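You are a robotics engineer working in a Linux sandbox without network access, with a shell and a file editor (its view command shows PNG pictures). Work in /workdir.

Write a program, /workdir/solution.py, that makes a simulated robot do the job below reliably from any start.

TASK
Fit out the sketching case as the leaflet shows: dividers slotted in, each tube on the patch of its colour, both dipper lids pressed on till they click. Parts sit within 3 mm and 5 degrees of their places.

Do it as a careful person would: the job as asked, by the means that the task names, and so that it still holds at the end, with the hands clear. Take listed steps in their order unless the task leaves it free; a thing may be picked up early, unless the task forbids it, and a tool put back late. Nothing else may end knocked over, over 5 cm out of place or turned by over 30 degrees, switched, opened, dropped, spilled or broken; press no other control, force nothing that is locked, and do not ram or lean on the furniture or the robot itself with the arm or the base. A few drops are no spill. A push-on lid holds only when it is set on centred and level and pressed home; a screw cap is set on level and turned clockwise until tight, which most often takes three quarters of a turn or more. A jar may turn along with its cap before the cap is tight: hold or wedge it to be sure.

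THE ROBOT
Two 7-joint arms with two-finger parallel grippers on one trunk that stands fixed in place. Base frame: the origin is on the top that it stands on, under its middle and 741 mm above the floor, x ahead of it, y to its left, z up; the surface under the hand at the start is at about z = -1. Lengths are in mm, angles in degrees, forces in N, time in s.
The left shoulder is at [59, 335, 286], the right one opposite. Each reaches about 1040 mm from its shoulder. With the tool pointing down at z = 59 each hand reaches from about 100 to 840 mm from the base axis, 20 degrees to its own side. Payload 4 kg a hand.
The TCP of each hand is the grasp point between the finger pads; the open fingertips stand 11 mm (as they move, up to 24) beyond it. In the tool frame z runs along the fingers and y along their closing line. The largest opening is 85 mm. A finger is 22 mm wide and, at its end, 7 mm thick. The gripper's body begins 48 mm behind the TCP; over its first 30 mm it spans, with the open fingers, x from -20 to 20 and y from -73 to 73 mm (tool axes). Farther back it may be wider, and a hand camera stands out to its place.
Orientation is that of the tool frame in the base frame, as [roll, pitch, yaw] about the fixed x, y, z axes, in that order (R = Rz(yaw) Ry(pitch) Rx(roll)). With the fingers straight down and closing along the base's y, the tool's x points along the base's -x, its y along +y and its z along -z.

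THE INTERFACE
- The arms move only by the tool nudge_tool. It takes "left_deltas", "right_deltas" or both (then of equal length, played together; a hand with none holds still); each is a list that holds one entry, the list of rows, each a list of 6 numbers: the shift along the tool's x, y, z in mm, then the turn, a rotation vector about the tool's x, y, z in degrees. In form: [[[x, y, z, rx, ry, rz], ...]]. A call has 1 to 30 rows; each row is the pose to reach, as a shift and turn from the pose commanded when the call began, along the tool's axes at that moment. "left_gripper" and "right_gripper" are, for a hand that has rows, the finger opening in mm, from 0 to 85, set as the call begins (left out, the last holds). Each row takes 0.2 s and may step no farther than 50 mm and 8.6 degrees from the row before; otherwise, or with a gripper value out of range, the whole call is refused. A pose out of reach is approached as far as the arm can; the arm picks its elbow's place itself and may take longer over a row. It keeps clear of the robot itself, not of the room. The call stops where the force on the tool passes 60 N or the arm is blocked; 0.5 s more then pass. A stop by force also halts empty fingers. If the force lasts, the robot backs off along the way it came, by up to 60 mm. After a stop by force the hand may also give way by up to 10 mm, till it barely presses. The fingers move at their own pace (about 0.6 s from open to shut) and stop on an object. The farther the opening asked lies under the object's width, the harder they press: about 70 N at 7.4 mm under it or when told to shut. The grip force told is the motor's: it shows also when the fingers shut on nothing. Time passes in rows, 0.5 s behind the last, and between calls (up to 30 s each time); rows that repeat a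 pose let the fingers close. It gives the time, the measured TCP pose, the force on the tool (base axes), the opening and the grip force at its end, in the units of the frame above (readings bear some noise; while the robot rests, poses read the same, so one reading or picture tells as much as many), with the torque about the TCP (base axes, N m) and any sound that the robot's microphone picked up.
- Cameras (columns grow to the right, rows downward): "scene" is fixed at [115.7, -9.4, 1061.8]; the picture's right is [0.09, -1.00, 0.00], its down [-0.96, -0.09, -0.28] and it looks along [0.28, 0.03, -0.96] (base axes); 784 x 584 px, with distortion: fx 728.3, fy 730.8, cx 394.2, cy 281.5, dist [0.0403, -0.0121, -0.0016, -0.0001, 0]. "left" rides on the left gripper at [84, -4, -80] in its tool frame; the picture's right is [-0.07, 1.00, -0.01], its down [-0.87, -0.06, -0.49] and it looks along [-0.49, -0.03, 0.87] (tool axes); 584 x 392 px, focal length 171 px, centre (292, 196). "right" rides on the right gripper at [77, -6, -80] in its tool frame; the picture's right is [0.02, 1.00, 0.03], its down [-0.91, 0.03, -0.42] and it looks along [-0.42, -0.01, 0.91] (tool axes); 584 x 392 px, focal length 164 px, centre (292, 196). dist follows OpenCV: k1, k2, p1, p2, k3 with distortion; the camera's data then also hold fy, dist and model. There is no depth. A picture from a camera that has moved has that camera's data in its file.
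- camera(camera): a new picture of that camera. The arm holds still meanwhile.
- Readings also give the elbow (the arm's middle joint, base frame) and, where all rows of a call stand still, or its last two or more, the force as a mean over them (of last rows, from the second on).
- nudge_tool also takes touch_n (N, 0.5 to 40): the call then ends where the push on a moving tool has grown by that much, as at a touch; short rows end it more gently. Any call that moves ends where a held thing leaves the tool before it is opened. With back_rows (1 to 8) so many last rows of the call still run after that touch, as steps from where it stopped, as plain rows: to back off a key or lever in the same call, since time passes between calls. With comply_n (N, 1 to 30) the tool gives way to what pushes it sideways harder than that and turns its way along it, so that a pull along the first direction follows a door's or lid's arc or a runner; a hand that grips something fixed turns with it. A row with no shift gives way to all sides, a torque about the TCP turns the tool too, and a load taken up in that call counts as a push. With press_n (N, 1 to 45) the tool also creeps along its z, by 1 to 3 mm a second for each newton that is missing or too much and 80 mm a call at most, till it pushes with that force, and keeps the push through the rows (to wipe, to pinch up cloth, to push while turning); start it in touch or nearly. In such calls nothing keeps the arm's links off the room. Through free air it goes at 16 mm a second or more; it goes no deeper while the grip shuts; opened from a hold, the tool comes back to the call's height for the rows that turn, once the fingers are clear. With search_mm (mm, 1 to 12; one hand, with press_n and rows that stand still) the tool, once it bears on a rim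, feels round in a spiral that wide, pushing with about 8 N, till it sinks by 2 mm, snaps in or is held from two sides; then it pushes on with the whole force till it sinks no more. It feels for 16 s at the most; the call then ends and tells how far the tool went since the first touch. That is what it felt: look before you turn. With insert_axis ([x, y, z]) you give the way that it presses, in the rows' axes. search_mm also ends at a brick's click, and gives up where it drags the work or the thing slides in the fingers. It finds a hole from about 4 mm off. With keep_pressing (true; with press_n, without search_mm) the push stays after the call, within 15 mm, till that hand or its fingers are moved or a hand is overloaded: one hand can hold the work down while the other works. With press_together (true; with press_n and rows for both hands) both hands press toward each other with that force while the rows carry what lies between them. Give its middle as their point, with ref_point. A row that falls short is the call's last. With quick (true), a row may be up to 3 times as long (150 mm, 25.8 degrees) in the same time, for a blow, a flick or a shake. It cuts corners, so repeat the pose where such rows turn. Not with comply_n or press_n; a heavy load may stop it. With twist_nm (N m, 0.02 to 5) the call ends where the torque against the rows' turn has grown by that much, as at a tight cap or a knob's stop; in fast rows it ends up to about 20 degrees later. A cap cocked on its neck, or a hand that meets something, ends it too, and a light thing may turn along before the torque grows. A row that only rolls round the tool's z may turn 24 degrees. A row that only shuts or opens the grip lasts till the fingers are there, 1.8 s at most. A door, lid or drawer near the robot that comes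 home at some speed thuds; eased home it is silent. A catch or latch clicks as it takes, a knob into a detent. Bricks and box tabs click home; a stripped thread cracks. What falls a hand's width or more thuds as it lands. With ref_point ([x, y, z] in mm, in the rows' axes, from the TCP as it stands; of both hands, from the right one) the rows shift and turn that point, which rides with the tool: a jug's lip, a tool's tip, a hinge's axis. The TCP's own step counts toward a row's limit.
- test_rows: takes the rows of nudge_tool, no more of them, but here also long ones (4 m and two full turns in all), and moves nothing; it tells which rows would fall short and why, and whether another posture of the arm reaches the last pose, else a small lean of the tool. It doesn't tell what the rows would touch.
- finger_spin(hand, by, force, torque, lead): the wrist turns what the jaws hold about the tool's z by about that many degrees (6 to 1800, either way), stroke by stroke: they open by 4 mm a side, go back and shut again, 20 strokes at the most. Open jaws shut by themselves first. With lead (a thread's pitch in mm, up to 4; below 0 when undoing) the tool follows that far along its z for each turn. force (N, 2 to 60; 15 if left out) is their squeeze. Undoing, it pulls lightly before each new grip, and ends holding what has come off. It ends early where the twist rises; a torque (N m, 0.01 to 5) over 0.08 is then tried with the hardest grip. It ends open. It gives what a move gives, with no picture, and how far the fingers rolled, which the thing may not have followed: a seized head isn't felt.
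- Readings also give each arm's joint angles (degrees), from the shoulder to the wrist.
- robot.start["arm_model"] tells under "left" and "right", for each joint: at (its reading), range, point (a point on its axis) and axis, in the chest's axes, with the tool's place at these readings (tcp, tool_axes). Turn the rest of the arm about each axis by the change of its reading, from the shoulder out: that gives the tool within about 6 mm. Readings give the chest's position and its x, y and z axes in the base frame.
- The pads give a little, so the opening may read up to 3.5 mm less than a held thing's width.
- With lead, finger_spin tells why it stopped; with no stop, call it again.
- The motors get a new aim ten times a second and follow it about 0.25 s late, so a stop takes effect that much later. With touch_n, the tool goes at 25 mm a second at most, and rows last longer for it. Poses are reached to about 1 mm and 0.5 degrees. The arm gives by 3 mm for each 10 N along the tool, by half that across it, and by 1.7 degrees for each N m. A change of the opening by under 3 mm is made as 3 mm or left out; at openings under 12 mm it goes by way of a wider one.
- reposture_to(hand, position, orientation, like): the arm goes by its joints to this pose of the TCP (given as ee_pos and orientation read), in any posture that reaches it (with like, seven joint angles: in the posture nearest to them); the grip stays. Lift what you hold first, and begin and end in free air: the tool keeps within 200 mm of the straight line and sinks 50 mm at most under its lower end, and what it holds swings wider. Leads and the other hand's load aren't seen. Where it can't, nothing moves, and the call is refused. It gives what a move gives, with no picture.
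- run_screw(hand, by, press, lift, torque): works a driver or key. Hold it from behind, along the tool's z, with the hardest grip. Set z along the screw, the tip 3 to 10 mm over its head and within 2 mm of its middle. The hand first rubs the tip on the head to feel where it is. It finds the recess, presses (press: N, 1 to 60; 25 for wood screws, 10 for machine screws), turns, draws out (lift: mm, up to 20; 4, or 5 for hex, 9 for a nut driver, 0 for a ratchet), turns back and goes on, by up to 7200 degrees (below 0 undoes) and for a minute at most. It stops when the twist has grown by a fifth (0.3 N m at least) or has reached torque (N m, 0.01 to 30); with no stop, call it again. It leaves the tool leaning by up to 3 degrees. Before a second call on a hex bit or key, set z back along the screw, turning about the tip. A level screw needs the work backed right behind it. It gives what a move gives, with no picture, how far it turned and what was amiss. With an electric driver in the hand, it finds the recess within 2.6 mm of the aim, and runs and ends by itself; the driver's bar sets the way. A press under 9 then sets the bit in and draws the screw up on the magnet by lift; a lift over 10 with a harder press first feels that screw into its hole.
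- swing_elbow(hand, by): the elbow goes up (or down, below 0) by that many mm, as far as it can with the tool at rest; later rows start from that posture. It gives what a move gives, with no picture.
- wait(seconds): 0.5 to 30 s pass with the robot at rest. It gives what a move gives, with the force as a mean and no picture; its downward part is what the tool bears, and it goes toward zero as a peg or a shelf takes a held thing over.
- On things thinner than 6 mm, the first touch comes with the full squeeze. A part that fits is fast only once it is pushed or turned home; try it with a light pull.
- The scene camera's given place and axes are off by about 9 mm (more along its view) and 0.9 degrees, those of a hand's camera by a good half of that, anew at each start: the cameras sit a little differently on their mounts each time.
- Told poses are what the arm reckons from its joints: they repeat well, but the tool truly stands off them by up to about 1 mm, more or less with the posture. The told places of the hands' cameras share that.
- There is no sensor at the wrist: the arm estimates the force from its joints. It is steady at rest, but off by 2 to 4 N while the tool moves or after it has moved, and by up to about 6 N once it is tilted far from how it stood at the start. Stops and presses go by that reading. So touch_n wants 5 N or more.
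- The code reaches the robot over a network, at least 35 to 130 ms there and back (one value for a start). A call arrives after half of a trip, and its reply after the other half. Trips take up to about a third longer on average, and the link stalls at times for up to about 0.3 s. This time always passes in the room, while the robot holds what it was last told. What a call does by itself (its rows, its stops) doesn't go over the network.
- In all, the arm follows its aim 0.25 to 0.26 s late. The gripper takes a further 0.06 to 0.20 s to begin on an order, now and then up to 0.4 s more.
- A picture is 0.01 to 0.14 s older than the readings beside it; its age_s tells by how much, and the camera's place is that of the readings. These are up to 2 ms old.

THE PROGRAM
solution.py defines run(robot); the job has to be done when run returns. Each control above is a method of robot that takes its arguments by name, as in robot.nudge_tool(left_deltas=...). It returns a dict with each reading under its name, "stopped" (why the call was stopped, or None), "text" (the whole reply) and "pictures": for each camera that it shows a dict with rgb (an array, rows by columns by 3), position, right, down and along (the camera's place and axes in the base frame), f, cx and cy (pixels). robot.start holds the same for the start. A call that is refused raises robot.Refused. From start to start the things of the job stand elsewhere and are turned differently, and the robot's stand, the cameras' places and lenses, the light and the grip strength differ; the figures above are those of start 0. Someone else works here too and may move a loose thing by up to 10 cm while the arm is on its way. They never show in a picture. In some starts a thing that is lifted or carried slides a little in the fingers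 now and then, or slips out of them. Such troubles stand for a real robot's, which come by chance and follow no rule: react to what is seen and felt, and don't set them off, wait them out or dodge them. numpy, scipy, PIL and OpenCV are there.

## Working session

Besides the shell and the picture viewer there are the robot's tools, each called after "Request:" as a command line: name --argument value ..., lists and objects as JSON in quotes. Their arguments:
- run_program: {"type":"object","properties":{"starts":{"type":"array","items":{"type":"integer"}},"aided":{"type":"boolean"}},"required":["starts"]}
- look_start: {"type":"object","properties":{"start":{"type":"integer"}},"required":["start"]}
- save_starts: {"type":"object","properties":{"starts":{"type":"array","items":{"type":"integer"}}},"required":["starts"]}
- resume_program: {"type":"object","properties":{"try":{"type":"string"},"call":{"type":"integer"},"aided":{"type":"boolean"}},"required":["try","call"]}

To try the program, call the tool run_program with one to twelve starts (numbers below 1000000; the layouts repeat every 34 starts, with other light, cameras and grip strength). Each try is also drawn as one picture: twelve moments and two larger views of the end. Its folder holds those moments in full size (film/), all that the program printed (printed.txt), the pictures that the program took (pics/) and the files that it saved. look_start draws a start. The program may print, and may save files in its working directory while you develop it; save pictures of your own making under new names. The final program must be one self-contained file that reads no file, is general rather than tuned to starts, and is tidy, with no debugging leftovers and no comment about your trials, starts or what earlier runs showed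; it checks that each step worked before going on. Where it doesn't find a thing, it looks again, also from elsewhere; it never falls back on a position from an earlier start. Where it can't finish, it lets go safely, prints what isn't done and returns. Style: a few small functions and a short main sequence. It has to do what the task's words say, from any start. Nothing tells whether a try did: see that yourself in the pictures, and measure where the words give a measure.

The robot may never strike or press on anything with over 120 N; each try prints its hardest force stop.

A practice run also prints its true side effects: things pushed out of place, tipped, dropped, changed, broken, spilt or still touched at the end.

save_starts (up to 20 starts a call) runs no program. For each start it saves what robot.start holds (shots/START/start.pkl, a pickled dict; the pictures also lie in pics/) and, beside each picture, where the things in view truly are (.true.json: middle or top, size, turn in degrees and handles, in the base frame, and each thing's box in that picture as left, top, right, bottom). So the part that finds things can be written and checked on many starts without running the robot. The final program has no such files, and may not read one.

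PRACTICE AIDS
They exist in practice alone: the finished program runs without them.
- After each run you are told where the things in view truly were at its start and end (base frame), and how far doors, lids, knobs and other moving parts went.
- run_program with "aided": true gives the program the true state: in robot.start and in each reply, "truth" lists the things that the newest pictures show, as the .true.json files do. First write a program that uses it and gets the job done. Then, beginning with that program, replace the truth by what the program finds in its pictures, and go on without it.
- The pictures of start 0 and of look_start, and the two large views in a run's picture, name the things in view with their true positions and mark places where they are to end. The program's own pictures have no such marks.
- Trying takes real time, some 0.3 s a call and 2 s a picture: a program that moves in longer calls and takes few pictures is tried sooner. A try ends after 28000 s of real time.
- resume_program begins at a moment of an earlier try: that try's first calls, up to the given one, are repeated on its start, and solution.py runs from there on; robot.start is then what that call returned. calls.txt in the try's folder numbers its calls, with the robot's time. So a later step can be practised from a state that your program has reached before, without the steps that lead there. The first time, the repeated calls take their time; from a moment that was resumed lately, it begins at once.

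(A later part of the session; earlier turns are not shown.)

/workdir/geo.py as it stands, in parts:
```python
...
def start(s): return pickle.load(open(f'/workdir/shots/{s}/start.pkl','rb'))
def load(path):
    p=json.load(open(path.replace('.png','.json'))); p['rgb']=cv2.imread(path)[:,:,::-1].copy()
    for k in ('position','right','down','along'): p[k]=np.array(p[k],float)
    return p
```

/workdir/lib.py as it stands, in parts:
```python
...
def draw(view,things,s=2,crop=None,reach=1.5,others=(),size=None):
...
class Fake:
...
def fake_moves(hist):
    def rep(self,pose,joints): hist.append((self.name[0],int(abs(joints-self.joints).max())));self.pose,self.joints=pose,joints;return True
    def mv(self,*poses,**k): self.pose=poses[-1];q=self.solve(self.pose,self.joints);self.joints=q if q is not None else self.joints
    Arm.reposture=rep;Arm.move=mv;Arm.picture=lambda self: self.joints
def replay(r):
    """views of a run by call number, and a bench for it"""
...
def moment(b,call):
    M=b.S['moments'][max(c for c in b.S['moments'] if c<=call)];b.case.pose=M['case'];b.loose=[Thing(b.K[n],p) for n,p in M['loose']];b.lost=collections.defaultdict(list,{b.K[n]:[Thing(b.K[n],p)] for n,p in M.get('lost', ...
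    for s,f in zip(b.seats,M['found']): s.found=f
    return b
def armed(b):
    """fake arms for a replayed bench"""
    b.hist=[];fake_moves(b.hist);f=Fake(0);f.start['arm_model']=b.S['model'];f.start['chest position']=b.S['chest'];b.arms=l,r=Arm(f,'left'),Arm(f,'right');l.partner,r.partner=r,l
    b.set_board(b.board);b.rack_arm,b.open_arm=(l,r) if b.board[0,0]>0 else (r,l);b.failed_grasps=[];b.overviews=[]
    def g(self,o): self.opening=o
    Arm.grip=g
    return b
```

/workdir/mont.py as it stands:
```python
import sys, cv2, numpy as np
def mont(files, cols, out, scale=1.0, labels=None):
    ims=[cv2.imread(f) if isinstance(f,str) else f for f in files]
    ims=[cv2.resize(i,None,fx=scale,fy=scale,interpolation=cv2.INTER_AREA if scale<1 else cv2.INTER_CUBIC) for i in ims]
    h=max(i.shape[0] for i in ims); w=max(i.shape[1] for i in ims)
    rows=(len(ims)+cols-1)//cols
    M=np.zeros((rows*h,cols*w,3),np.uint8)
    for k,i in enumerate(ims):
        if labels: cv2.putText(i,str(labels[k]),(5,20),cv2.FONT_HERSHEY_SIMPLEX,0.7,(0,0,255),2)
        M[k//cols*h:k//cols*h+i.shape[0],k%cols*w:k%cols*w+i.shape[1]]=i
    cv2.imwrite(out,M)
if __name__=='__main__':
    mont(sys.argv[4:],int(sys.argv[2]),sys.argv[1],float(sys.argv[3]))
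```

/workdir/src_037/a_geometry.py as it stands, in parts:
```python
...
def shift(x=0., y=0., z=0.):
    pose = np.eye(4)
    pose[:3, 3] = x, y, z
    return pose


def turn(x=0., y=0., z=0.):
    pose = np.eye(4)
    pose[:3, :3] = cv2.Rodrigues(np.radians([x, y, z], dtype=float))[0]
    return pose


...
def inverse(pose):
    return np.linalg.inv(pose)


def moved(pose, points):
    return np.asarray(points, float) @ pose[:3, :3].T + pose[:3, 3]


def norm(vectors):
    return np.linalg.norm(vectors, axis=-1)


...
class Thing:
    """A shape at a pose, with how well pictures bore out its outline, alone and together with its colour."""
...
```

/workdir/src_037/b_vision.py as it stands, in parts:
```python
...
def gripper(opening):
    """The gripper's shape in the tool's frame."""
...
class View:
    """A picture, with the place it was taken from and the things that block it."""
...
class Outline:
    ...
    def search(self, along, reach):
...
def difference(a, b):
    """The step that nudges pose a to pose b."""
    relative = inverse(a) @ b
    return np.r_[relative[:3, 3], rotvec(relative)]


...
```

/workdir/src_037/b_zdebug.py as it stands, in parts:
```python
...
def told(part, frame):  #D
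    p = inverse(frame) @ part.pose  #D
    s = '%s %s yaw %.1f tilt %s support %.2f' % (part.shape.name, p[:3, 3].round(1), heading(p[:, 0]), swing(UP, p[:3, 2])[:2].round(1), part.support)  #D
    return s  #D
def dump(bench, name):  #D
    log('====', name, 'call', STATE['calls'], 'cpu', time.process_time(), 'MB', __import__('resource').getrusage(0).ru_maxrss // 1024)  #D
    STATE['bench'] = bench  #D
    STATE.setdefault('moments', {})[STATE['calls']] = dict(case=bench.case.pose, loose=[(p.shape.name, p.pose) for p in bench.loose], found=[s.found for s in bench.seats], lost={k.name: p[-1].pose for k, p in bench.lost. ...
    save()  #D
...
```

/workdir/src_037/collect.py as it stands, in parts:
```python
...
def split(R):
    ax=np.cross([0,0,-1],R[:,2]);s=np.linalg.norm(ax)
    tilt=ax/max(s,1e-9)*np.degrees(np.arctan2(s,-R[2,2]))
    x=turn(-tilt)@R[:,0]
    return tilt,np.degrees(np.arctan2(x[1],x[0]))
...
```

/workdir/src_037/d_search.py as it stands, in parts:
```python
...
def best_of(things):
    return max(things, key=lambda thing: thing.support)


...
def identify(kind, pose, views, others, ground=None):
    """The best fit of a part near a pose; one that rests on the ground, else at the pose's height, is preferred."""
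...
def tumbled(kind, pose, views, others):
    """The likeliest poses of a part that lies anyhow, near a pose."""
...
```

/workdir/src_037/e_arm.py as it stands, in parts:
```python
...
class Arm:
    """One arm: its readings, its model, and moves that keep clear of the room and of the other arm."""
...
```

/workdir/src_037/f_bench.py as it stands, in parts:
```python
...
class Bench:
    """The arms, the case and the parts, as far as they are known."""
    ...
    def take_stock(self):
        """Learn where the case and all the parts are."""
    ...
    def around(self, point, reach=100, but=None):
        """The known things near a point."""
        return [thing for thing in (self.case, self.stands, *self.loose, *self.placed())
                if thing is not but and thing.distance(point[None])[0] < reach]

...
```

View /workdir/v/a.png

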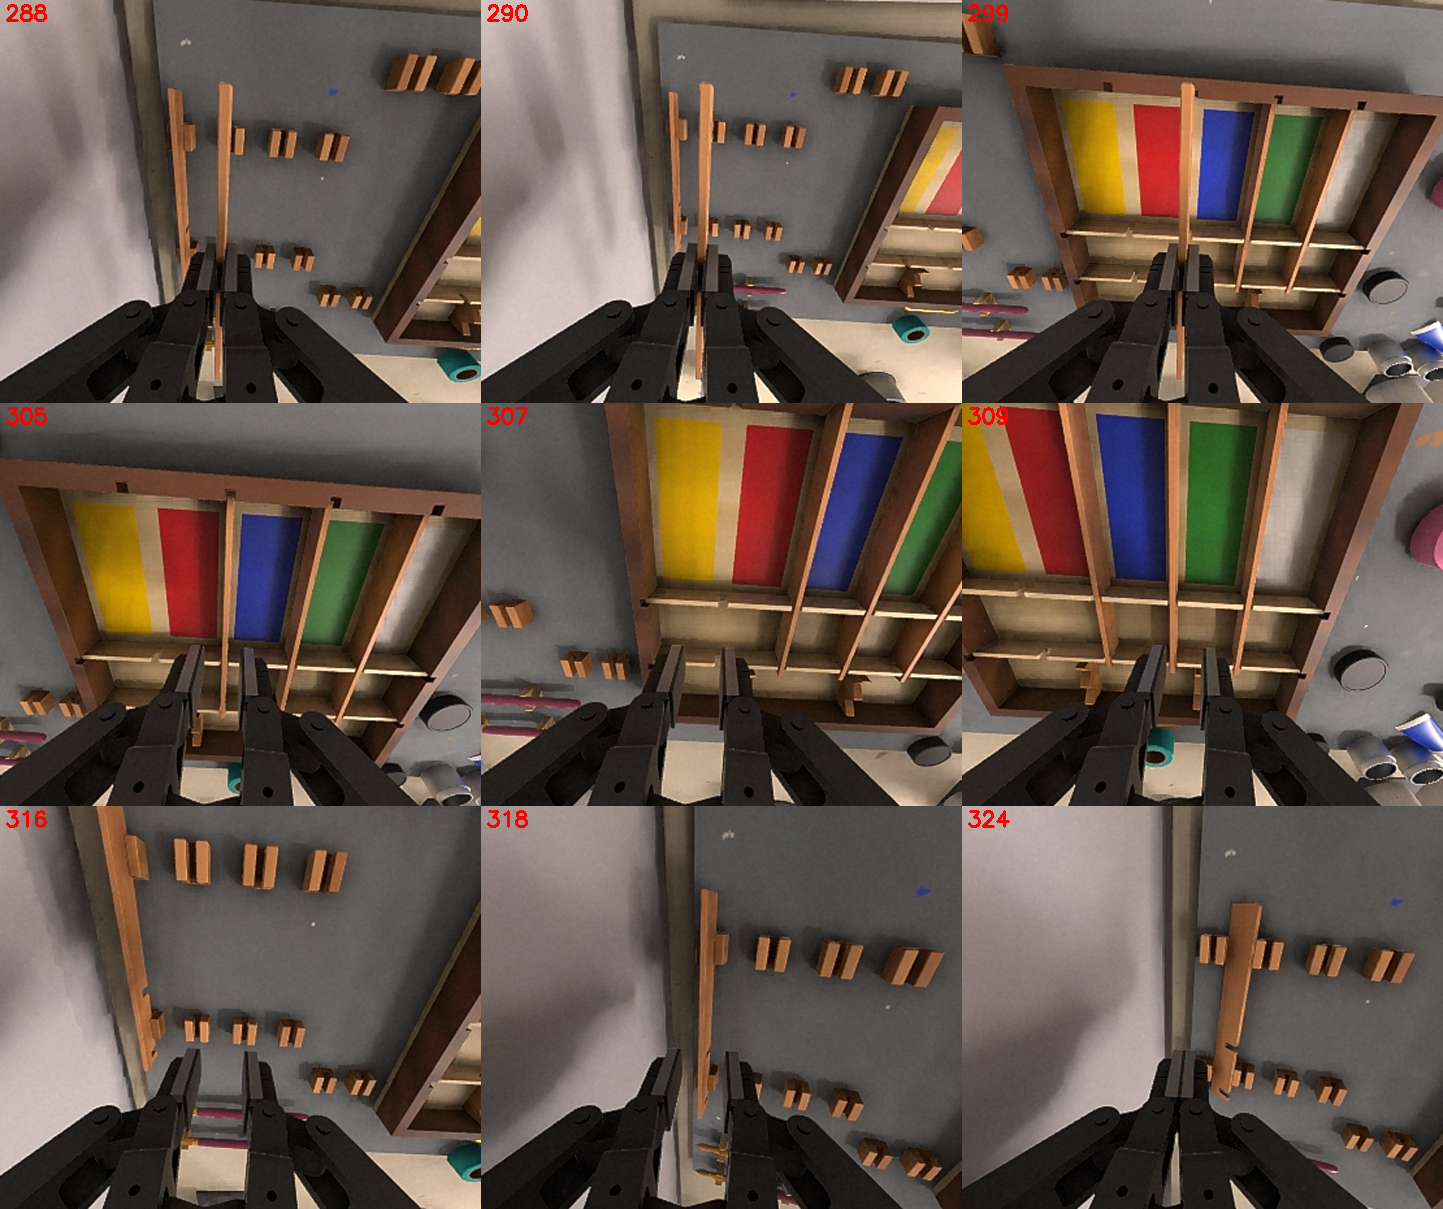

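```bash
cd /workdir && cat src/e_arm.py; cat mkresume.py mkover.py | cut -c1-420; cat exp/one.py
```

```text
# ---------------------------------------------------------------- the arms

WRIST = np.array([[0, 0, -310, 52], [0, 0, -255, 46], [0, 0, -205, 46], [0, 0, -160, 46], [0, 0, -110, 40],
                  [45, 0, -185, 45], [92, -4, -92, 26]], float)  # balls round the wrist and camera: x, y, z, radius
LINK_RADII = 62, 61, 60, 59, 62, 76, 58, 52, 50, 49, 52  # from the shoulder to the wrist
MAST = np.array([[0, 0, 10, 55], [30, 0, 70, 60], *([20 - z / 4, 0, z, 45] for z in range(130, 900, 50))])
JOINT_STIFFNESS, TOOL_GIVE = 1.28e6, .3  # N mm per radian, mm per N
FINGER = Shape([('black', [(x, y, z) for x in (-half, half) for y, z in outline]) for half, outline in (
    (11, [(0, 0), (7, 0), (7, -37), (0, -37)]), (7, [(7.1, -.5), (11.5, -4), (13.5, -8), (14, -30)]),
    (15, [(14.1, -30), (33, -42), (7, -42)]))])


def pointing_down(azimuth, lean=0.):
    """The tool's attitude with its camera on the side of that azimuth, leaning toward the camera."""
    return turn(z=azimuth) @ turn(y=-lean) @ turn(x=180)


def finger_points(opening, finger=FINGER.points):
    """Points on the outside of the fingers and their links, in the tool's frame."""
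    knuckle = box([-15, 15], [61.5 + .14 * opening], [-63, -72])
    points = np.r_[finger + [0, opening / 2, fingertip(opening)], knuckle]
    return np.r_[points, points * [1, -1, 1]]


def gap(balls, others):
    return (norm(balls[:, None, :3] - others[:, :3]) - balls[:, None, 3] - others[:, 3]).min()


def clearance(thing, balls):
    return (thing.distance(balls[:, :3]) - balls[:, 3]).min()


class Arm:
    """One arm: its readings, its model, and moves that keep clear of the room and of the other arm."""

    def __init__(self, robot, name):
        self.robot, self.name, self.side, self.lens = robot, name, 1 if name == 'left' else -1, Lens()
        self.model = {key: np.array(value, float) for key, value in robot.start['arm_model'][name].items()}
        self.chest = np.array(robot.start['chest position'])
        self.shoulder = self.chest + self.model['point'][0]
        self.column = np.array([[*self.shoulder[:2], z, 50] for z in range(0, 300, 35)])
        self.room = self.clutter = self.partner = self.held = None
        self.clicked = False
        self.read(robot.start)

    def read(self, reply):
        def own(key):
            return np.array(reply[f'{self.name}_{key}'], float)
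        self.pose = shift(*own('ee_pos'))
        self.pose[:3, :3] = Rotation.from_euler('xyz', own('orientation'), degrees=True).as_matrix()
        self.joints, self.force = own('joint angles'), own('contact_force')
        self.torque = own('ft_torque')  #D
        self.opening, self.squeeze = float(own('width')), float(own('finger_force'))
        self.stopped = reply['stopped']
        self.clicked |= 'snap' in reply.get('heard', '')
        trace(self, reply)  #D

    def hand(self):
        return Thing(gripper(round(self.opening)), self.pose)

    def view_from(self, reply):
        return View(reply['pictures'][self.name], self.lens, self.hand())

    def picture(self):
        reply = self.robot.camera(camera=self.name)
        view = self.view_from(reply); record(self, view, reply); return view  #D
        return self.view_from(reply)

    def chain(self, joints):
        """The tool's pose, and a point on each joint's axis with its direction."""
        pose, points, axes = shift(*self.chest), [], []
        for point, axis, angle in zip(self.model['point'], self.model['axis'], joints - self.model['at']):
            points.append(moved(pose, point))
            axes.append(pose[:3, :3] @ axis)
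            pose = pose @ about(point, axis * angle)
        tool = shift(*self.model['tcp'])
        tool[:3, :3] = self.model['tool_axes'].T
        return pose @ tool, np.array(points), np.array(axes)

    def solve(self, pose, joints):
        """Joint angles near the given ones that reach the pose well inside their ranges, or None."""
        mobility = np.array([1, 1, .2, 1, .7, 1, 1])
        for _ in range(20):
            tool, points, axes = self.chain(joints)
            error = np.r_[pose[:3, 3] - tool[:3, 3], 300 * np.radians(rotvec(pose @ inverse(tool)))]
            if norm(error) < .5:
                joints = wrap(joints)
                low, high = self.model['range'].T
                return joints if (joints > low + [4, 4, 4, 16, 4, 4, 4]).all() and (joints < high - 4).all() else None
            jacobian = np.r_[np.cross(axes, tool[:3, 3] - points).T, 300 * axes.T] * mobility
            step = jacobian.T @ np.linalg.solve(jacobian @ jacobian.T + 50 * np.eye(6), error)
            joints = joints + np.degrees(mobility * step) * min(1, .5 / abs(step).max())
        return None

    def balls(self, joints, opening=None):
        """Balls that cover the arm's links, and balls that cover the hand and what it holds."""
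        tool, points, _ = self.chain(joints)
        links = np.c_[np.r_[np.linspace(points[1], points[3], 8)[2:-1], np.linspace(points[3], points[5], 6)], LINK_RADII]
        fine = finger_points(opening or self.opening, FINGER.corners)
        if self.held:
            fine = np.r_[fine, moved(self.held.pose, self.held.shape.corners)]
        return links, np.c_[moved(tool, np.r_[WRIST[:, :3], fine]), np.r_[WRIST[:, 3], np.zeros(len(fine))]]

    def clearances(self, joints, opening=None):
        """The free space round the links and round the hand."""
        robot = np.vstack([*self.partner.balls(self.partner.joints), self.partner.column, MAST])
        links, hand = self.balls(joints, opening)
        return (min(clearance(self.room, links), gap(links, robot) - 12),
                min(clearance(self.room, hand), gap(hand, np.r_[robot, self.column]) - 12,
                    clearance(self.clutter, hand[:len(WRIST)]) + 15))

    def postures(self, pose, margin, opening=None):
        """Joint angles that reach the pose with that much free space round the hand, the best first."""
        azimuth = heading(moved(pose, WRIST[0, :3]) - self.shoulder)
        upright = turn(*swing(pose[:3, 2], -UP)) @ pose
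        roll, cramped = self.side * wrap(azimuth - heading(upright[:, 0])), []
        for twist in (0, 15, -20, 35, -40, 55):
            joints = self.solve(pose, np.array([.8 * twist - self.side * azimuth, 35, twist, 100, 0, 45, roll]))
            if joints is not None:
                links, hand = self.clearances(joints, opening)
                if hand < margin:
                    return
                if links > 28:
                    yield joints
                elif links > 5:
                    cramped.append((-links, joints))
        yield from (joints for _, joints in cheapest(cramped))

    def posture(self, pose, margin=15, opening=None):
        return next(self.postures(pose, margin, opening), None)

    def is_near(self, point):
        """Whether the arm has reach to spare for working straight down on a point."""
        return norm((point - self.shoulder)[:2]) < 640

    def reaches(self, pose):
        """Whether the arm can come straight down to a pose."""
        return all(self.posture(shift(z=rise) @ pose) is not None for rise in (0, 55))

    def crossings(self, start):
        """The upright posture that an arm has to pass if it is folded back over its shoulder, as a list."""
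        return [np.array([start[2] / 2 + 25 * self.side, 0, start[2] / 2, 95, 0, 85, start[6] / 2])] * int(start[1] < -14)

    def way_is_free(self, *stops):
        def free_space(joints):
            return np.r_[self.clearances(joints), clearance(self.clutter, self.balls(joints)[1])]
        given = stops[0], *self.crossings(stops[0]), stops[-1]
        needed = np.min([free_space(joints) - 2 for joints in given] + [(25, 15, 5)], 0)
        return all((free_space(joints) > needed).all() for a, b in zip(stops, stops[1:])
                   for joints in np.linspace(a, b, int(abs(b - a).max() / 6) + 3))

    def raised(self, joints):
        higher = self.solve(shift(z=90) @ self.chain(joints)[0], joints)
        return joints if higher is None else higher

    def routes(self, goal):
        """Ways to a posture: the direct one, from above, by places over the middle of the work, by random detours."""
        yield [*self.crossings(self.joints), goal]
        up, over = self.raised(self.joints), self.raised(goal)
        yield from ([(up + over) / 2, goal], [up, over, goal])
        for place in ((0, 60, 170), (-60, -120, 170), (-60, 0, 260), (-60, 120, 380), (0, -150, 380)):
            point = moved(self.room.pose, place)
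            hub = self.posture(shift(*point) @ pointing_down(heading(point - self.shoulder)))
            if hub is not None:
                first, last = np.r_[hub[:6], self.joints[6]], np.r_[hub[:6], goal[6]]
                yield from ([(first + last) / 2, goal], [first, last, goal], [up, first, last, over, goal])
        chance, (low, high) = np.random.default_rng(0), self.model['range'].T
        for spread in np.linspace(3, 25, 80):
            stop = self.joints + chance.uniform(0, 1, 7) * (goal - self.joints) + chance.normal(0, spread, 7)
            yield [np.clip(stop, low + 8, high - 8), goal]

    def visit(self, pose, margin=15):
        """Go through free air to a pose; tells whether there was a way."""
        for joints in itertools.islice(self.postures(pose, margin), 3):
            if abs(joints - self.joints).max() < 12 and self.way_is_free(self.joints, joints):
                self.move(pose)
                return True
            free = (route for route in self.routes(joints) if self.way_is_free(self.joints, *route))
            if any(self.follow(route, pose) for route in itertools.islice(free, 3)):
                return True
        return False

    def follow(self, route, pose):
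        """Go along a route to its pose, in legs that leave the robot no choice of way; tells whether it agreed to."""
        *stops, goal = (joints for a, b in zip([self.joints, *route], route)
                        for joints in np.linspace(a, b, int(abs(b - a).max() / 130) + 2)[1:])
        return all(self.reposture(self.chain(stop)[0], stop) for stop in stops) and self.reposture(pose, goal)

    def travel(self, pose, margin=15):
        if not self.visit(pose, margin):
            raise Trouble('the arm has no free way there')

    def reposture(self, pose, joints):
        """Go by the joints to a pose; tells whether the robot agreed to."""
        angles = Rotation.from_matrix(pose[:3, :3]).as_euler('xyz', degrees=True)
        try:
            self.read(self.robot.reposture_to(hand=self.name, position=pose[:3, 3].tolist(),
                                              orientation=angles.tolist(), like=joints.tolist()))
        except self.robot.Refused:
            log('refused', joints.round(), moved(inverse(self.room.pose), pose[:3, 3]).round(), np.round(self.clearances(joints)), str(__import__('sys').exc_info()[1])[:200])  #D
            return False
        if self.stopped:
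            raise Trouble(self.stopped)
        return True

    def play(self, rows, **options):
        try:
            self.read(self.robot.nudge_tool(**{self.name + '_deltas': [np.array(rows).tolist()]}, **options))
        except self.robot.Refused as refusal:
            raise Trouble(f'the move was refused: {refusal}') from refusal

    def feel(self, *poses, speed=200., **options):
        """Go straight through the poses, as far as the tool gets."""
        rows = []
        for start, goal in zip((self.pose, *poses), poses):
            step = difference(start, goal)
            count = min(int(max(norm(step[:3]) / (.2 * speed), norm(step[3:]) / 8)) + 1, 29 // len(poses))
            rows += [difference(self.pose, nudged(start, step * (k + 1) / count)) for k in range(count)]
        self.play(rows + rows[-1:], **options)
        if not self.held and 'left the tool' in (self.stopped or ''):  # the fingers had only borne on something
            self.feel(poses[-1], speed=speed, **options)

    def move(self, *poses, **options):
        """Go straight through the poses, to the end."""
        self.feel(*poses, **options)
        if self.stopped or norm(difference(self.pose, poses[-1])[:3]) > 15:
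            raise Trouble(self.stopped or 'the arm fell short')

    def bear(self, force):
        """Push down by about that much more, aiming so that the arm's give doesn't shove the tool sideways."""
        tool, points, axes = self.chain(self.joints)
        levers = np.cross(axes, tool[:3, 3] - points)
        self.feel(shift(*-force * (levers[:, 2] @ levers / JOINT_STIFFNESS + TOOL_GIVE * UP)) @ self.pose, speed=15)

    def grip(self, opening):
        self.play(np.zeros((1, 6)), **{self.name + '_gripper': float(np.clip(opening, 0, 85))})

    def look(self, target, distance, azimuth, lean=0., spread=(0, 30, -30, 60, -60, 100, -100, 140, -140)):
        """A picture of a point from about that side, as a list that is empty if no such pose is in reach."""
        for extra in spread:
            pose = shift(*target) @ pointing_down(azimuth + extra, lean) @ shift(.17 * distance - 80, 0, 80 - distance)
            if self.visit(pose, 20):
                return [self.picture()]
        return []


"""python3 mkresume.py RUN [CALL] -> exp/state.py with restore(robot)"""
import sys,pickle,base64,glob
r=sys.argv[1];n=int(r.split('start')[1].split('_')[0])
S=pickle.load(open(f'runs/{r}/state.pkl','rb'));S.pop('seen');M=S.pop('moments',{})
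if len(sys.argv)>2: k=max(c for c in M if c<=int(sys.argv[2]));S.update(M[k]);print('state of call',k)
if 'model' not in S:
    st=pickle.load(open(f'shots/{n}/start.pkl','rb'));S['model']=st['arm_model'];S['chest']=st['chest position']
open('exp/state.py','w').write('''
def restore(robot):
    import base64
    S=pickle.loads(base64.b64decode(%r))
    robot.start['arm_model']=S['model'];robot.start['chest position']=S['chest']
    b=Bench.__new__(Bench);b.arms=l,r=Arm(robot,'left'),Arm(robot,'right');l.partner,r.partner=r,l
    b.scale=sc=S['scale'];b.set_board(S['board']);b.case=Thing(Shape(empty_case(),sc),S['case']);b.ground=Thing(Shape(GROUND,sc),b.board);b.seats=leaflet(sc)
    b.K=K={x.kind.name:x.kind for x in b.seats};b.loose=[Thing(K[n],p) for n,p in S.get('loose',())]
    for x,f in zip(b.seats,S.get('found',())): x.found=f
    b.rack_arm,b.open_arm=(l,r) if b.board[0,0]>0 else (r,l);b.lost=collections.defaultdict(list,{K[n]:[Thing(K[n],p)] for n,p in S.get('lost',{}).items()});b.failed_grasps=[];b.overviews=[]
    for a in b.arms: a.lens.mount,a.lens.balance=S['lens'][a.name]
    STATE['calls']=0
    return b
'''%base64.b64encode(pickle.dumps(S)).decode())
"""python3 mkover.py RUN n1 n2 -> exp/over.py: resumes the job with that overview known"""
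import sys,pickle,glob,json,base64
d='runs/'+sys.argv[1];S=pickle.load(open(d+'/state.pkl','rb'));out=[]
for n in map(int,sys.argv[2:]):
    i,e=next((i,e) for i,e in enumerate(S['seen']) if e['n']==n);f=sorted(glob.glob(d+'/pics/*.png'),key=lambda f:int(f.split('/')[-1].split('_')[0]))[3+i][:-4]
    out.append((json.load(open(f+'.json')),open(f+'.png','rb').read(),e['w'],e['tool']))
open('exp/over.py','w').write('''
def run(robot):
    import base64
    b=restore(robot);views=[]
    for arm,(p,png,w,tool) in zip(b.arms,pickle.loads(base64.b64decode(%r))):
        p['rgb']=cv2.imdecode(np.frombuffer(png,np.uint8),1)[:,:,::-1];views.append(View(p,arm.lens,Thing(gripper(round(w)),tool)))
    b.overviews=[views];dump(b,'resumed');fill_seats(b);dump(b,'review')
    for seat in doubtful_seats(b): attempt(revisit,b,seat)
    b.park_both();print([s.kind.name for s in b.seats if s.found is None])
run=guarded(run)
'''%base64.b64encode(pickle.dumps(out)).decode())
def run(robot):
    b=restore(robot);dump(b,'x');seat=next_seat(b);attempt(revisit,b,seat);print(seat.found is not None)
run=guarded(run)
```

Request:
save_starts --starts '[410]'

```text
shots/410: start.pkl, pics/000_scene.true.json, pics/000_right.true.json, pics/000_left.true.json
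```

```bash
cd /workdir && cat > rebuild.py <<'E'
"""python3 rebuild.py RUN NFOUND: state.pkl for a run of the final build, from its pictures (needs shots/N); views are numbered by file"""
from lib import *
import json
r=sys.argv[1];n=int(r.split('start')[1]);d='runs/'+r;f=Fake(n)
fs=sorted(glob.glob(d+'/pics/*.png'),key=lambda f:int(f.split('/')[-1].split('_')[0]))[3:]
def cam(p):
    T=shift(*p['position']);T[:3,:3]=np.transpose([p['right'],p['down'],p['along']]);return T
fake_moves([]);b=Bench(f);mount={a.name:inverse(cam(f.start['pictures'][a.name]))@a.pose for a in b.arms}
seen=[dict(n=int(x.split('/')[-1].split('_')[0]),hand=(h:=x.split('_')[-1][:-4]),tool=cam(json.load(open(x[:-4]+'.json')))@mount[h],w=85,truth=[],held=None) for x in fs]
it=iter(zip(fs,seen))
def picture(a):
    x,e=next(it);assert e['hand']==a.name and norm(difference(e['tool'],a.pose))<30,(x,difference(e['tool'],a.pose))
    p=json.load(open(x[:-4]+'.json'));p['rgb']=cv2.imread(x)[:,:,::-1];return View(p,a.lens,Thing(gripper(85),e['tool']))
Arm.picture=picture;b.take_stock();k=int(sys.argv[2])
for p in b.loose: print(told(p,b.board))
done={s.kind for s in b.seats[:k]}
M={0:dict(case=b.case.pose,loose=[(p.shape.name,p.pose) for p in b.loose if p.shape not in done],found=[s.pose if i<k else None for i,s in enumerate(b.seats)],lost={})}
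pickle.dump(dict(seen=seen,moments=M,model=f.start['arm_model'],chest=f.start['chest position'],scale=b.scale,board=b.board,case=b.case.pose,lens={a.name:(a.lens.mount,a.lens.balance) for a in b.arms}),open(d+'/state.pkl','wb'))
print(b.scale)
E
time python3 rebuild.py 038_start410 5 2>&1 | tail -24 | cut -c1-120; sed -n '/^def fallen_stances/,$p' src/d_search.py
```

```text
long divider [ 30.4 177.8  14.5] yaw 0.0 tilt [0.6 0. ] support 0.72
long divider [ 30.3 215.7  14.2] yaw -0.2 tilt [ 0.9 -0.1] support 0.68
short divider [ 30.6 297.1  14.5] yaw -0.0 tilt [ 0.3 -0. ] support 0.63
short divider [ 30.5 337.7  14.6] yaw 0.0 tilt [0.6 0.2] support 0.63
short divider [ 30.7 257.   14.8] yaw -0.2 tilt [ 0.2 -0.6] support 0.59
short divider [ 30.6 377.9  15.2] yaw -0.3 tilt [ 1.5 -0.4] support 0.58
green tube [  65.2 -327.5    3. ] yaw -41.2 tilt [ -0.2 -11. ] support 0.57
blue tube [-164.1 -339.4    3.5] yaw -121.9 tilt [-10.    0.2] support 0.53
red tube [ 199.2 -342.    -1.7] yaw -154.0 tilt [-8.  15.6] support 0.46
yellow tube [-102.6 -348.3    3.6] yaw 83.4 tilt [8.9 5.6] support 0.47
lid [-192.2 -195.7    0.7] yaw -0.0 tilt [ 0.1 -0.3] support 0.66
lid [ -68.4 -208.3    0.9] yaw -0.0 tilt [ 0.5 -0.2] support 0.60
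soap [  56.  -218.     7.7] yaw 0.0 tilt [-0.1 -0.1] support 0.63
tape [-196.4   -6.     6.1] yaw -0.0 tilt [ 0.2 -0.6] support 0.66
sponge [ 122.8 -256.8    8.3] yaw -0.0 tilt [-0.1  0. ] support 0.57
brush [-174.2  303.6    9.3] yaw 89.9 tilt [-1.  0.] support 0.67
brush [-123.   303.7    9.2] yaw 89.9 tilt [-0.7 20. ] support 0.55
white tube [ -16.  -356.8    3.6] yaw 141.5 tilt [2.5 9.6] support 0.61
dipper [-190.  -267.3   11.1] yaw -0.0 tilt [ 0.  -0.1] support 0.56
dipper [-197.2 -326.1   11.1] yaw -0.0 tilt [ 0.1 -0.1] support 0.53
1.0343954546982068
def fallen_stances(kind):
    rolls = (0, 90) if kind.family == 'divider' else (0,)
    yaws = np.arange(0, 360 / len(rolls), 360 if kind.round else 350 / kind.half[0])
    return [shift(z=z) @ turn(z=yaw) @ turn(x=roll) for z in (-6, 7, 20, 33) for yaw in yaws for roll in rolls]


def sightings(kind, plans, poses):
    """Likely poses of a part, best first."""
    colours = sorted({colour for colour in kind.colours if colour})
    best = which = 0
    for index, pose in enumerate(poses):
        top = moved(pose, kind.corners)[:, 2].max()
        maps = plans.at(top if kind.round or kind.family == 'divider' else pose[2, 3], colours)
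        score = correlate(maps, templates(kind, colours, pose))
        best, which = np.maximum(score, best), np.where(score > best, index, which)
    while best.max() > .12:
        peak = np.unravel_index(best.argmax(), best.shape)
        pose = shift(*plans.points[peak]) @ poses[which[peak]]
        STATE['score'] = best[peak]  #D
        yield plans.frame @ pose
        offsets = (plans.points - plans.points[peak]) @ pose[:3, :3]
        best[(abs(offsets) < .6 * kind.half + 8).all(2)] = 0


def nearest_views(views, point, count=6):
    seeing = [view for view in views if view.sees(point + box([-12, 12], [-12, 12], [0])).all()]
    return sorted(seeing, key=lambda view: norm(view.pose[:3, 3] - point))[:count]


def settled(kind, pose, ground):
    """The pose in which a part would rest there, be it level or leaning over the board's edge."""
    pose, (low, high) = inverse(ground.pose) @ pose, ground.shape.hulls[0].points[[0, -1]]
    for step in (4, .5):
        leans = Rotation.from_rotvec(step * box(range(-8, 9), range(-8, 9), [0]), degrees=True).as_matrix()
        points = kind.points @ (leans @ pose[:3, :3]).transpose(0, 2, 1) + pose[:3, 3]
        on_board = ((points > low) & (points < high))[..., :2].all(2)
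        rises = (np.where(on_board, high[2], low[2]) - points[..., 2]).max(1)
        pose[:3, :3] = leans[rises.argmin()] @ pose[:3, :3]
        pose[2, 3] += rises.min()
    return ground.pose @ pose


def best_of(things):
    return max(things, key=lambda thing: thing.support)


def notch_contrast(kind, pose, views):
    """How much the places where a divider would have its notches differ from the wood beside them."""
    total = 0
    for view, notch in itertools.product(views, kind.notches):
        face = np.sign(moved(inverse(pose), view.pose[:3, 3])[1]) * kind.half[1]
        spots = moved(pose, notch + box([0, -5.5, 5.5], [face], [0]))
        if view.sees(spots).all():
            rgb = view.shows(spots[None])[0]
            total += norm(rgb[1:] - rgb[0]).min()
    return total


def fit_among(kind, pose, views, reaches, others, leeway=(8, 8, 6, 12, 12, 10)):
    """A fit that loses its support as far as the part would reach into other things, or be one of them."""
    part = fit(kind, pose, views, kind.fixable * leeway, reaches, others)
    points = np.r_[moved(part.pose, kind.points), [part.position]]
    part.support *= ramp(min([thing.distance(points).min() for thing in others], default=0), -7, -2)
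    part.support *= not any(thing.shape is kind and thing.distance(part.position[None]) < 1 for thing in others)
    return part


def identify(kind, pose, views, others, ground=None):
    """The best fit of a part near a pose; one that rests on the ground, else at the pose's height, is preferred."""
    def resting_near(start):
        start = settled(kind, start, ground) if ground else start
        return fit_among(kind, start, views, (4, 3, 2, 1.5), others, (8, 8, .7, 5 if kind.family == 'tube' else .5, .5, 10))
    pivot = moved(pose, [0, 0, kind.half[2] * kind.round])
    steps = [(0, 0, 0), *box([-3.5, 3.5], [-3.5, 3.5], [0])]
    tube_in_cell = kind.family == 'tube' and not ground
    yaws = (0, -10, 10) if tube_in_cell else (0,)
    starts = [shift(*step) @ about(pivot, yaw * UP) @ pose for step in steps for yaw in yaws]
    leans = [(0, 0, 0)] + [side * pose[:3, k] * min(20, 900 / kind.half[1 - k]) for k in (0, 1) for side in (-1, 1)]
    resting = resting_near(best_of(map(resting_near, starts)).pose)
    leaning = [fit_among(kind, about(pivot, lean) @ pose, views, (7, 5, 3, 2), others) for lean in leans]
    free = fit_among(kind, best_of([resting] + leaning).pose, views, (3, 2, 2, 1.5), others)
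    STATE['both'] = np.array([resting.support, free.support])  #D
    ends = box([-1, 1], [0], [0]) * kind.half
    only_rolled = not kind.round and norm(moved(free.pose - resting.pose, ends)).max() < 4
    if tube_in_cell:
        needed = .4
    elif only_rolled and ground:  # a slim part's roll shows poorly in its outline
        needed = .6
    else:
        needed = 1.05 if kind.half[0] > 60 else .9 if ground else .75
    part = resting if resting.support > needed * free.support else free
    if kind.family == 'divider' and ground:
        ways = [part.pose @ turn(*half_turn) for half_turn in 180 * np.eye(4)[:, :3]]
        way = max(ways, key=lambda way: notch_contrast(kind, way, views))
        part = resting_near(way) if part is resting else fit_among(kind, way, views, (3, 2, 1.5), others)
    if ground and part.position[2] < settled(kind, part.pose, ground)[2, 3] - 10:
        part.support = 0.
    return part


def tumbled(kind, pose, views, others):
    """The likeliest poses of a part that lies anyhow, near a pose."""
    parts = []
    for *jitter, spin, pitch, roll in np.random.default_rng(0).uniform(-1, 1, (500, 6)):
        place = pose[:3, 3] + np.multiply(jitter, [6, 8, 16])
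        yaw = heading(pose[:, 0]) + 180 * (spin if kind.round else spin > 0)
        attitude = turn(z=yaw) @ turn(y=pitch * abs(pitch) * 1800 / kind.half[0] * (not kind.round)) @ turn(x=180 * roll)
        parts.append(Thing(kind, shift(*place) @ attitude))
    for reaches, blockers, keep in (((8, 5), (), 50), ((6, 4, 3, 2), others, 3)):
        parts = [fit_among(kind, part.pose, views, reaches, blockers) for part in parts]
        parts = sorted(parts, key=lambda part: -part.support)[:keep]
    return [part.pose for part in parts]


real	1m42.262s
user	1m37.508s
sys	0m1.974s
```

```bash
cd /workdir && cat > t85.py <<'E'
from lib import *
b=armed(moment(replay('038_start410'),0));k=b.K['short divider']
pose=b.board@shift(30,357,2)@turn(x=90)
for ns in ([332,334],[342,344],[324,332,334]):
    views=[b.V[n] for n in ns];others=b.around(pose[:3,3],190)
    print([moved(inverse(b.board),v.pose[:3,3]).round() for v in views])
    parts=[identify(k,s@turn(y=f),views,others,b.ground) for s in tumbled(k,pose,views,others) for f in (0,180)]
    for p in parts: print('  ',told(p,b.board))
pickle.dump(best_of(parts).pose,open('p410.pkl','wb'))
mont([draw(b.V[n],[best_of(parts)],3,110) for n in (324,332,334)],3,'v/a.png',.7)
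E
python3 t85.py
```

```text
[array([ -6., 272., 172.]), array([104., 280., 172.])]
   short divider [ 32.1 352.9  -0.3] yaw -0.2 tilt [-154.3    2.6] support 0.42
   short divider [ 32.1 352.3  -0.5] yaw -0.1 tilt [-157.8    2.3] support 0.39
   short divider [ 32.2 357.8   2.9] yaw -0.4 tilt [-125.9    1.5] support 0.64
   short divider [ 32.2 357.8   2.9] yaw -0.4 tilt [-125.8    1.6] support 0.64
   short divider [ 32.2 357.8   2.9] yaw -0.4 tilt [-125.8    1.6] support 0.64
   short divider [ 32.2 357.8   2.9] yaw -0.4 tilt [-125.7    1.5] support 0.64
[array([ -6., 272., 172.]), array([104., 280., 172.])]
   short divider [ 32.2 357.7   2.7] yaw -0.3 tilt [-125.4    1.4] support 0.63
   short divider [ 32.2 357.7   2.7] yaw -0.3 tilt [-125.4    1.4] support 0.63
   short divider [ 32.2 357.7   2.7] yaw -0.3 tilt [-125.4    1.3] support 0.63
   short divider [ 32.2 357.7   2.7] yaw -0.3 tilt [-125.4    1.4] support 0.63
   short divider [ 32.2 357.7   2.7] yaw -0.3 tilt [-125.4    1.3] support 0.63
   short divider [ 32.2 357.7   2.7] yaw -0.4 tilt [-125.3    1.4] support 0.62
[array([112., 351., 186.]), array([ -6., 272., 172.]), array([104., 280., 172.])]
   short divider [ 32.5 357.2   3.5] yaw -0.1 tilt [-126.3    0.1] support 0.60
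   short divider [ 32.5 357.2   3.5] yaw -0.1 tilt [-126.3    0. ] support 0.60
   short divider [ 32.5 357.2   3.5] yaw -0.1 tilt [-126.3    0.1] support 0.60
   short divider [ 32.5 357.2   3.5] yaw -0.1 tilt [-126.2    0. ] support 0.60
   short divider [ 32.5 357.2   3.5] yaw -0.1 tilt [-126.3    0.1] support 0.60
   short divider [ 32.5 357.2   3.5] yaw -0.1 tilt [-126.3    0. ] support 0.60
```

```bash
cd /workdir && cat > t86.py <<'E'
import glob,re,numpy as np
R=[]
for f in sorted(glob.glob('runs/0[23]*/log.txt')):
    L=[l for l in open(f) if ' F [' in l or l.startswith(('gripped','TROUBLE'))]
    for i,l in enumerate(L):
        if l.startswith('gripped') and i+3<len(L):
            F=lambda j: float(re.search(r' F \[(.*?)\]',L[j]).group(1).split()[2]) if ' F [' in L[j] else np.nan
            r=[F(j) for j in (i-4,i-3,i-2,i-1,i+1,i+2)];R.append(r)
            st=any('stuck' in x for x in L[i:i+9])
            if st or r[3]-r[0]>6 or min(r[4:])-r[0]<-7: print(f[5:-8],l.split()[1:3],r,'STUCK'*st)
R=np.array(R);print(len(R))
for a,b in((3,0),(4,0),(4,3),(5,0)): print(a,b,np.nanpercentile(R[:,a]-R[:,b],[1,10,50,90,99]).round(1))
print(np.nanpercentile(R[:,[0,3,4]],[1,10,50,90,99],axis=0).T.round(1))
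E
python3 t86.py | tail -45
```

```text
023_start0 ['short', 'divider'] [0.9, 0.0, 0.7, 0.5, -18.7, -20.5] 
023_start0 ['short', 'divider'] [-2.4, -0.4, -1.6, 0.0, -17.4, -0.7] 
023_start0 ['white', 'tube'] [-0.5, -0.9, 0.4, 6.1, -2.0, -1.5] 
023_start4 ['long', 'divider'] [-2.2, -2.0, 0.1, 4.7, -1.3, -0.8] 
023_start9 ['short', 'divider'] [0.0, 0.5, -0.6, -0.4, -9.3, -0.7] 
025_start0 ['short', 'divider'] [-1.0, -2.0, 0.0, 0.0, 0.1, -19.3] 
025_start0 ['dipper', '-9.25'] [2.4, 7.6, 9.0, 12.0, -0.4, 2.2] 
025_start0 ['lid', '0.38'] [0.6, 1.9, 0.9, 1.6, -5.9, 7.4] STUCK
027_start0 ['short', 'divider'] [-1.9, -1.0, 0.2, -0.3, -13.7, -17.1] 
027_start0 ['short', 'divider'] [1.1, 2.0, 2.5, 3.0, -14.1, -6.9] STUCK
027_start0 ['short', 'divider'] [1.2, 1.2, 2.4, 3.1, -14.1, 8.3] STUCK
027_start19 ['short', 'divider'] [-0.5, 0.1, 0.6, 3.6, -17.5, -3.2] STUCK
030_start92 ['short', 'divider'] [0.2, 0.1, -0.8, -0.6, -7.3, 0.1] 
034_start136 ['short', 'divider'] [2.4, 1.2, 3.2, 3.5, -9.3, 0.9] 
036_start319 ['short', 'divider'] [-0.7, -0.1, -0.4, 0.8, -9.8, 5.1] STUCK
036_start319 ['short', 'divider'] [1.1, -0.4, 0.0, 1.6, -8.0, 0.2] 
2133
3 0 [-2.  -0.7  0.7  2.3  4.1]
4 0 [-4.1 -2.5 -0.9  0.6  2. ]
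4 3 [-5.8 -3.4 -1.6  0.   1.5]
5 0 [-3.7 -2.2 -0.7  0.7  2.3]
[[-2.9 -1.5  0.   1.4  3. ]
 [-2.4 -0.8  0.6  2.4  4. ]
 [-4.1 -2.7 -0.9  0.7  2.2]]
```

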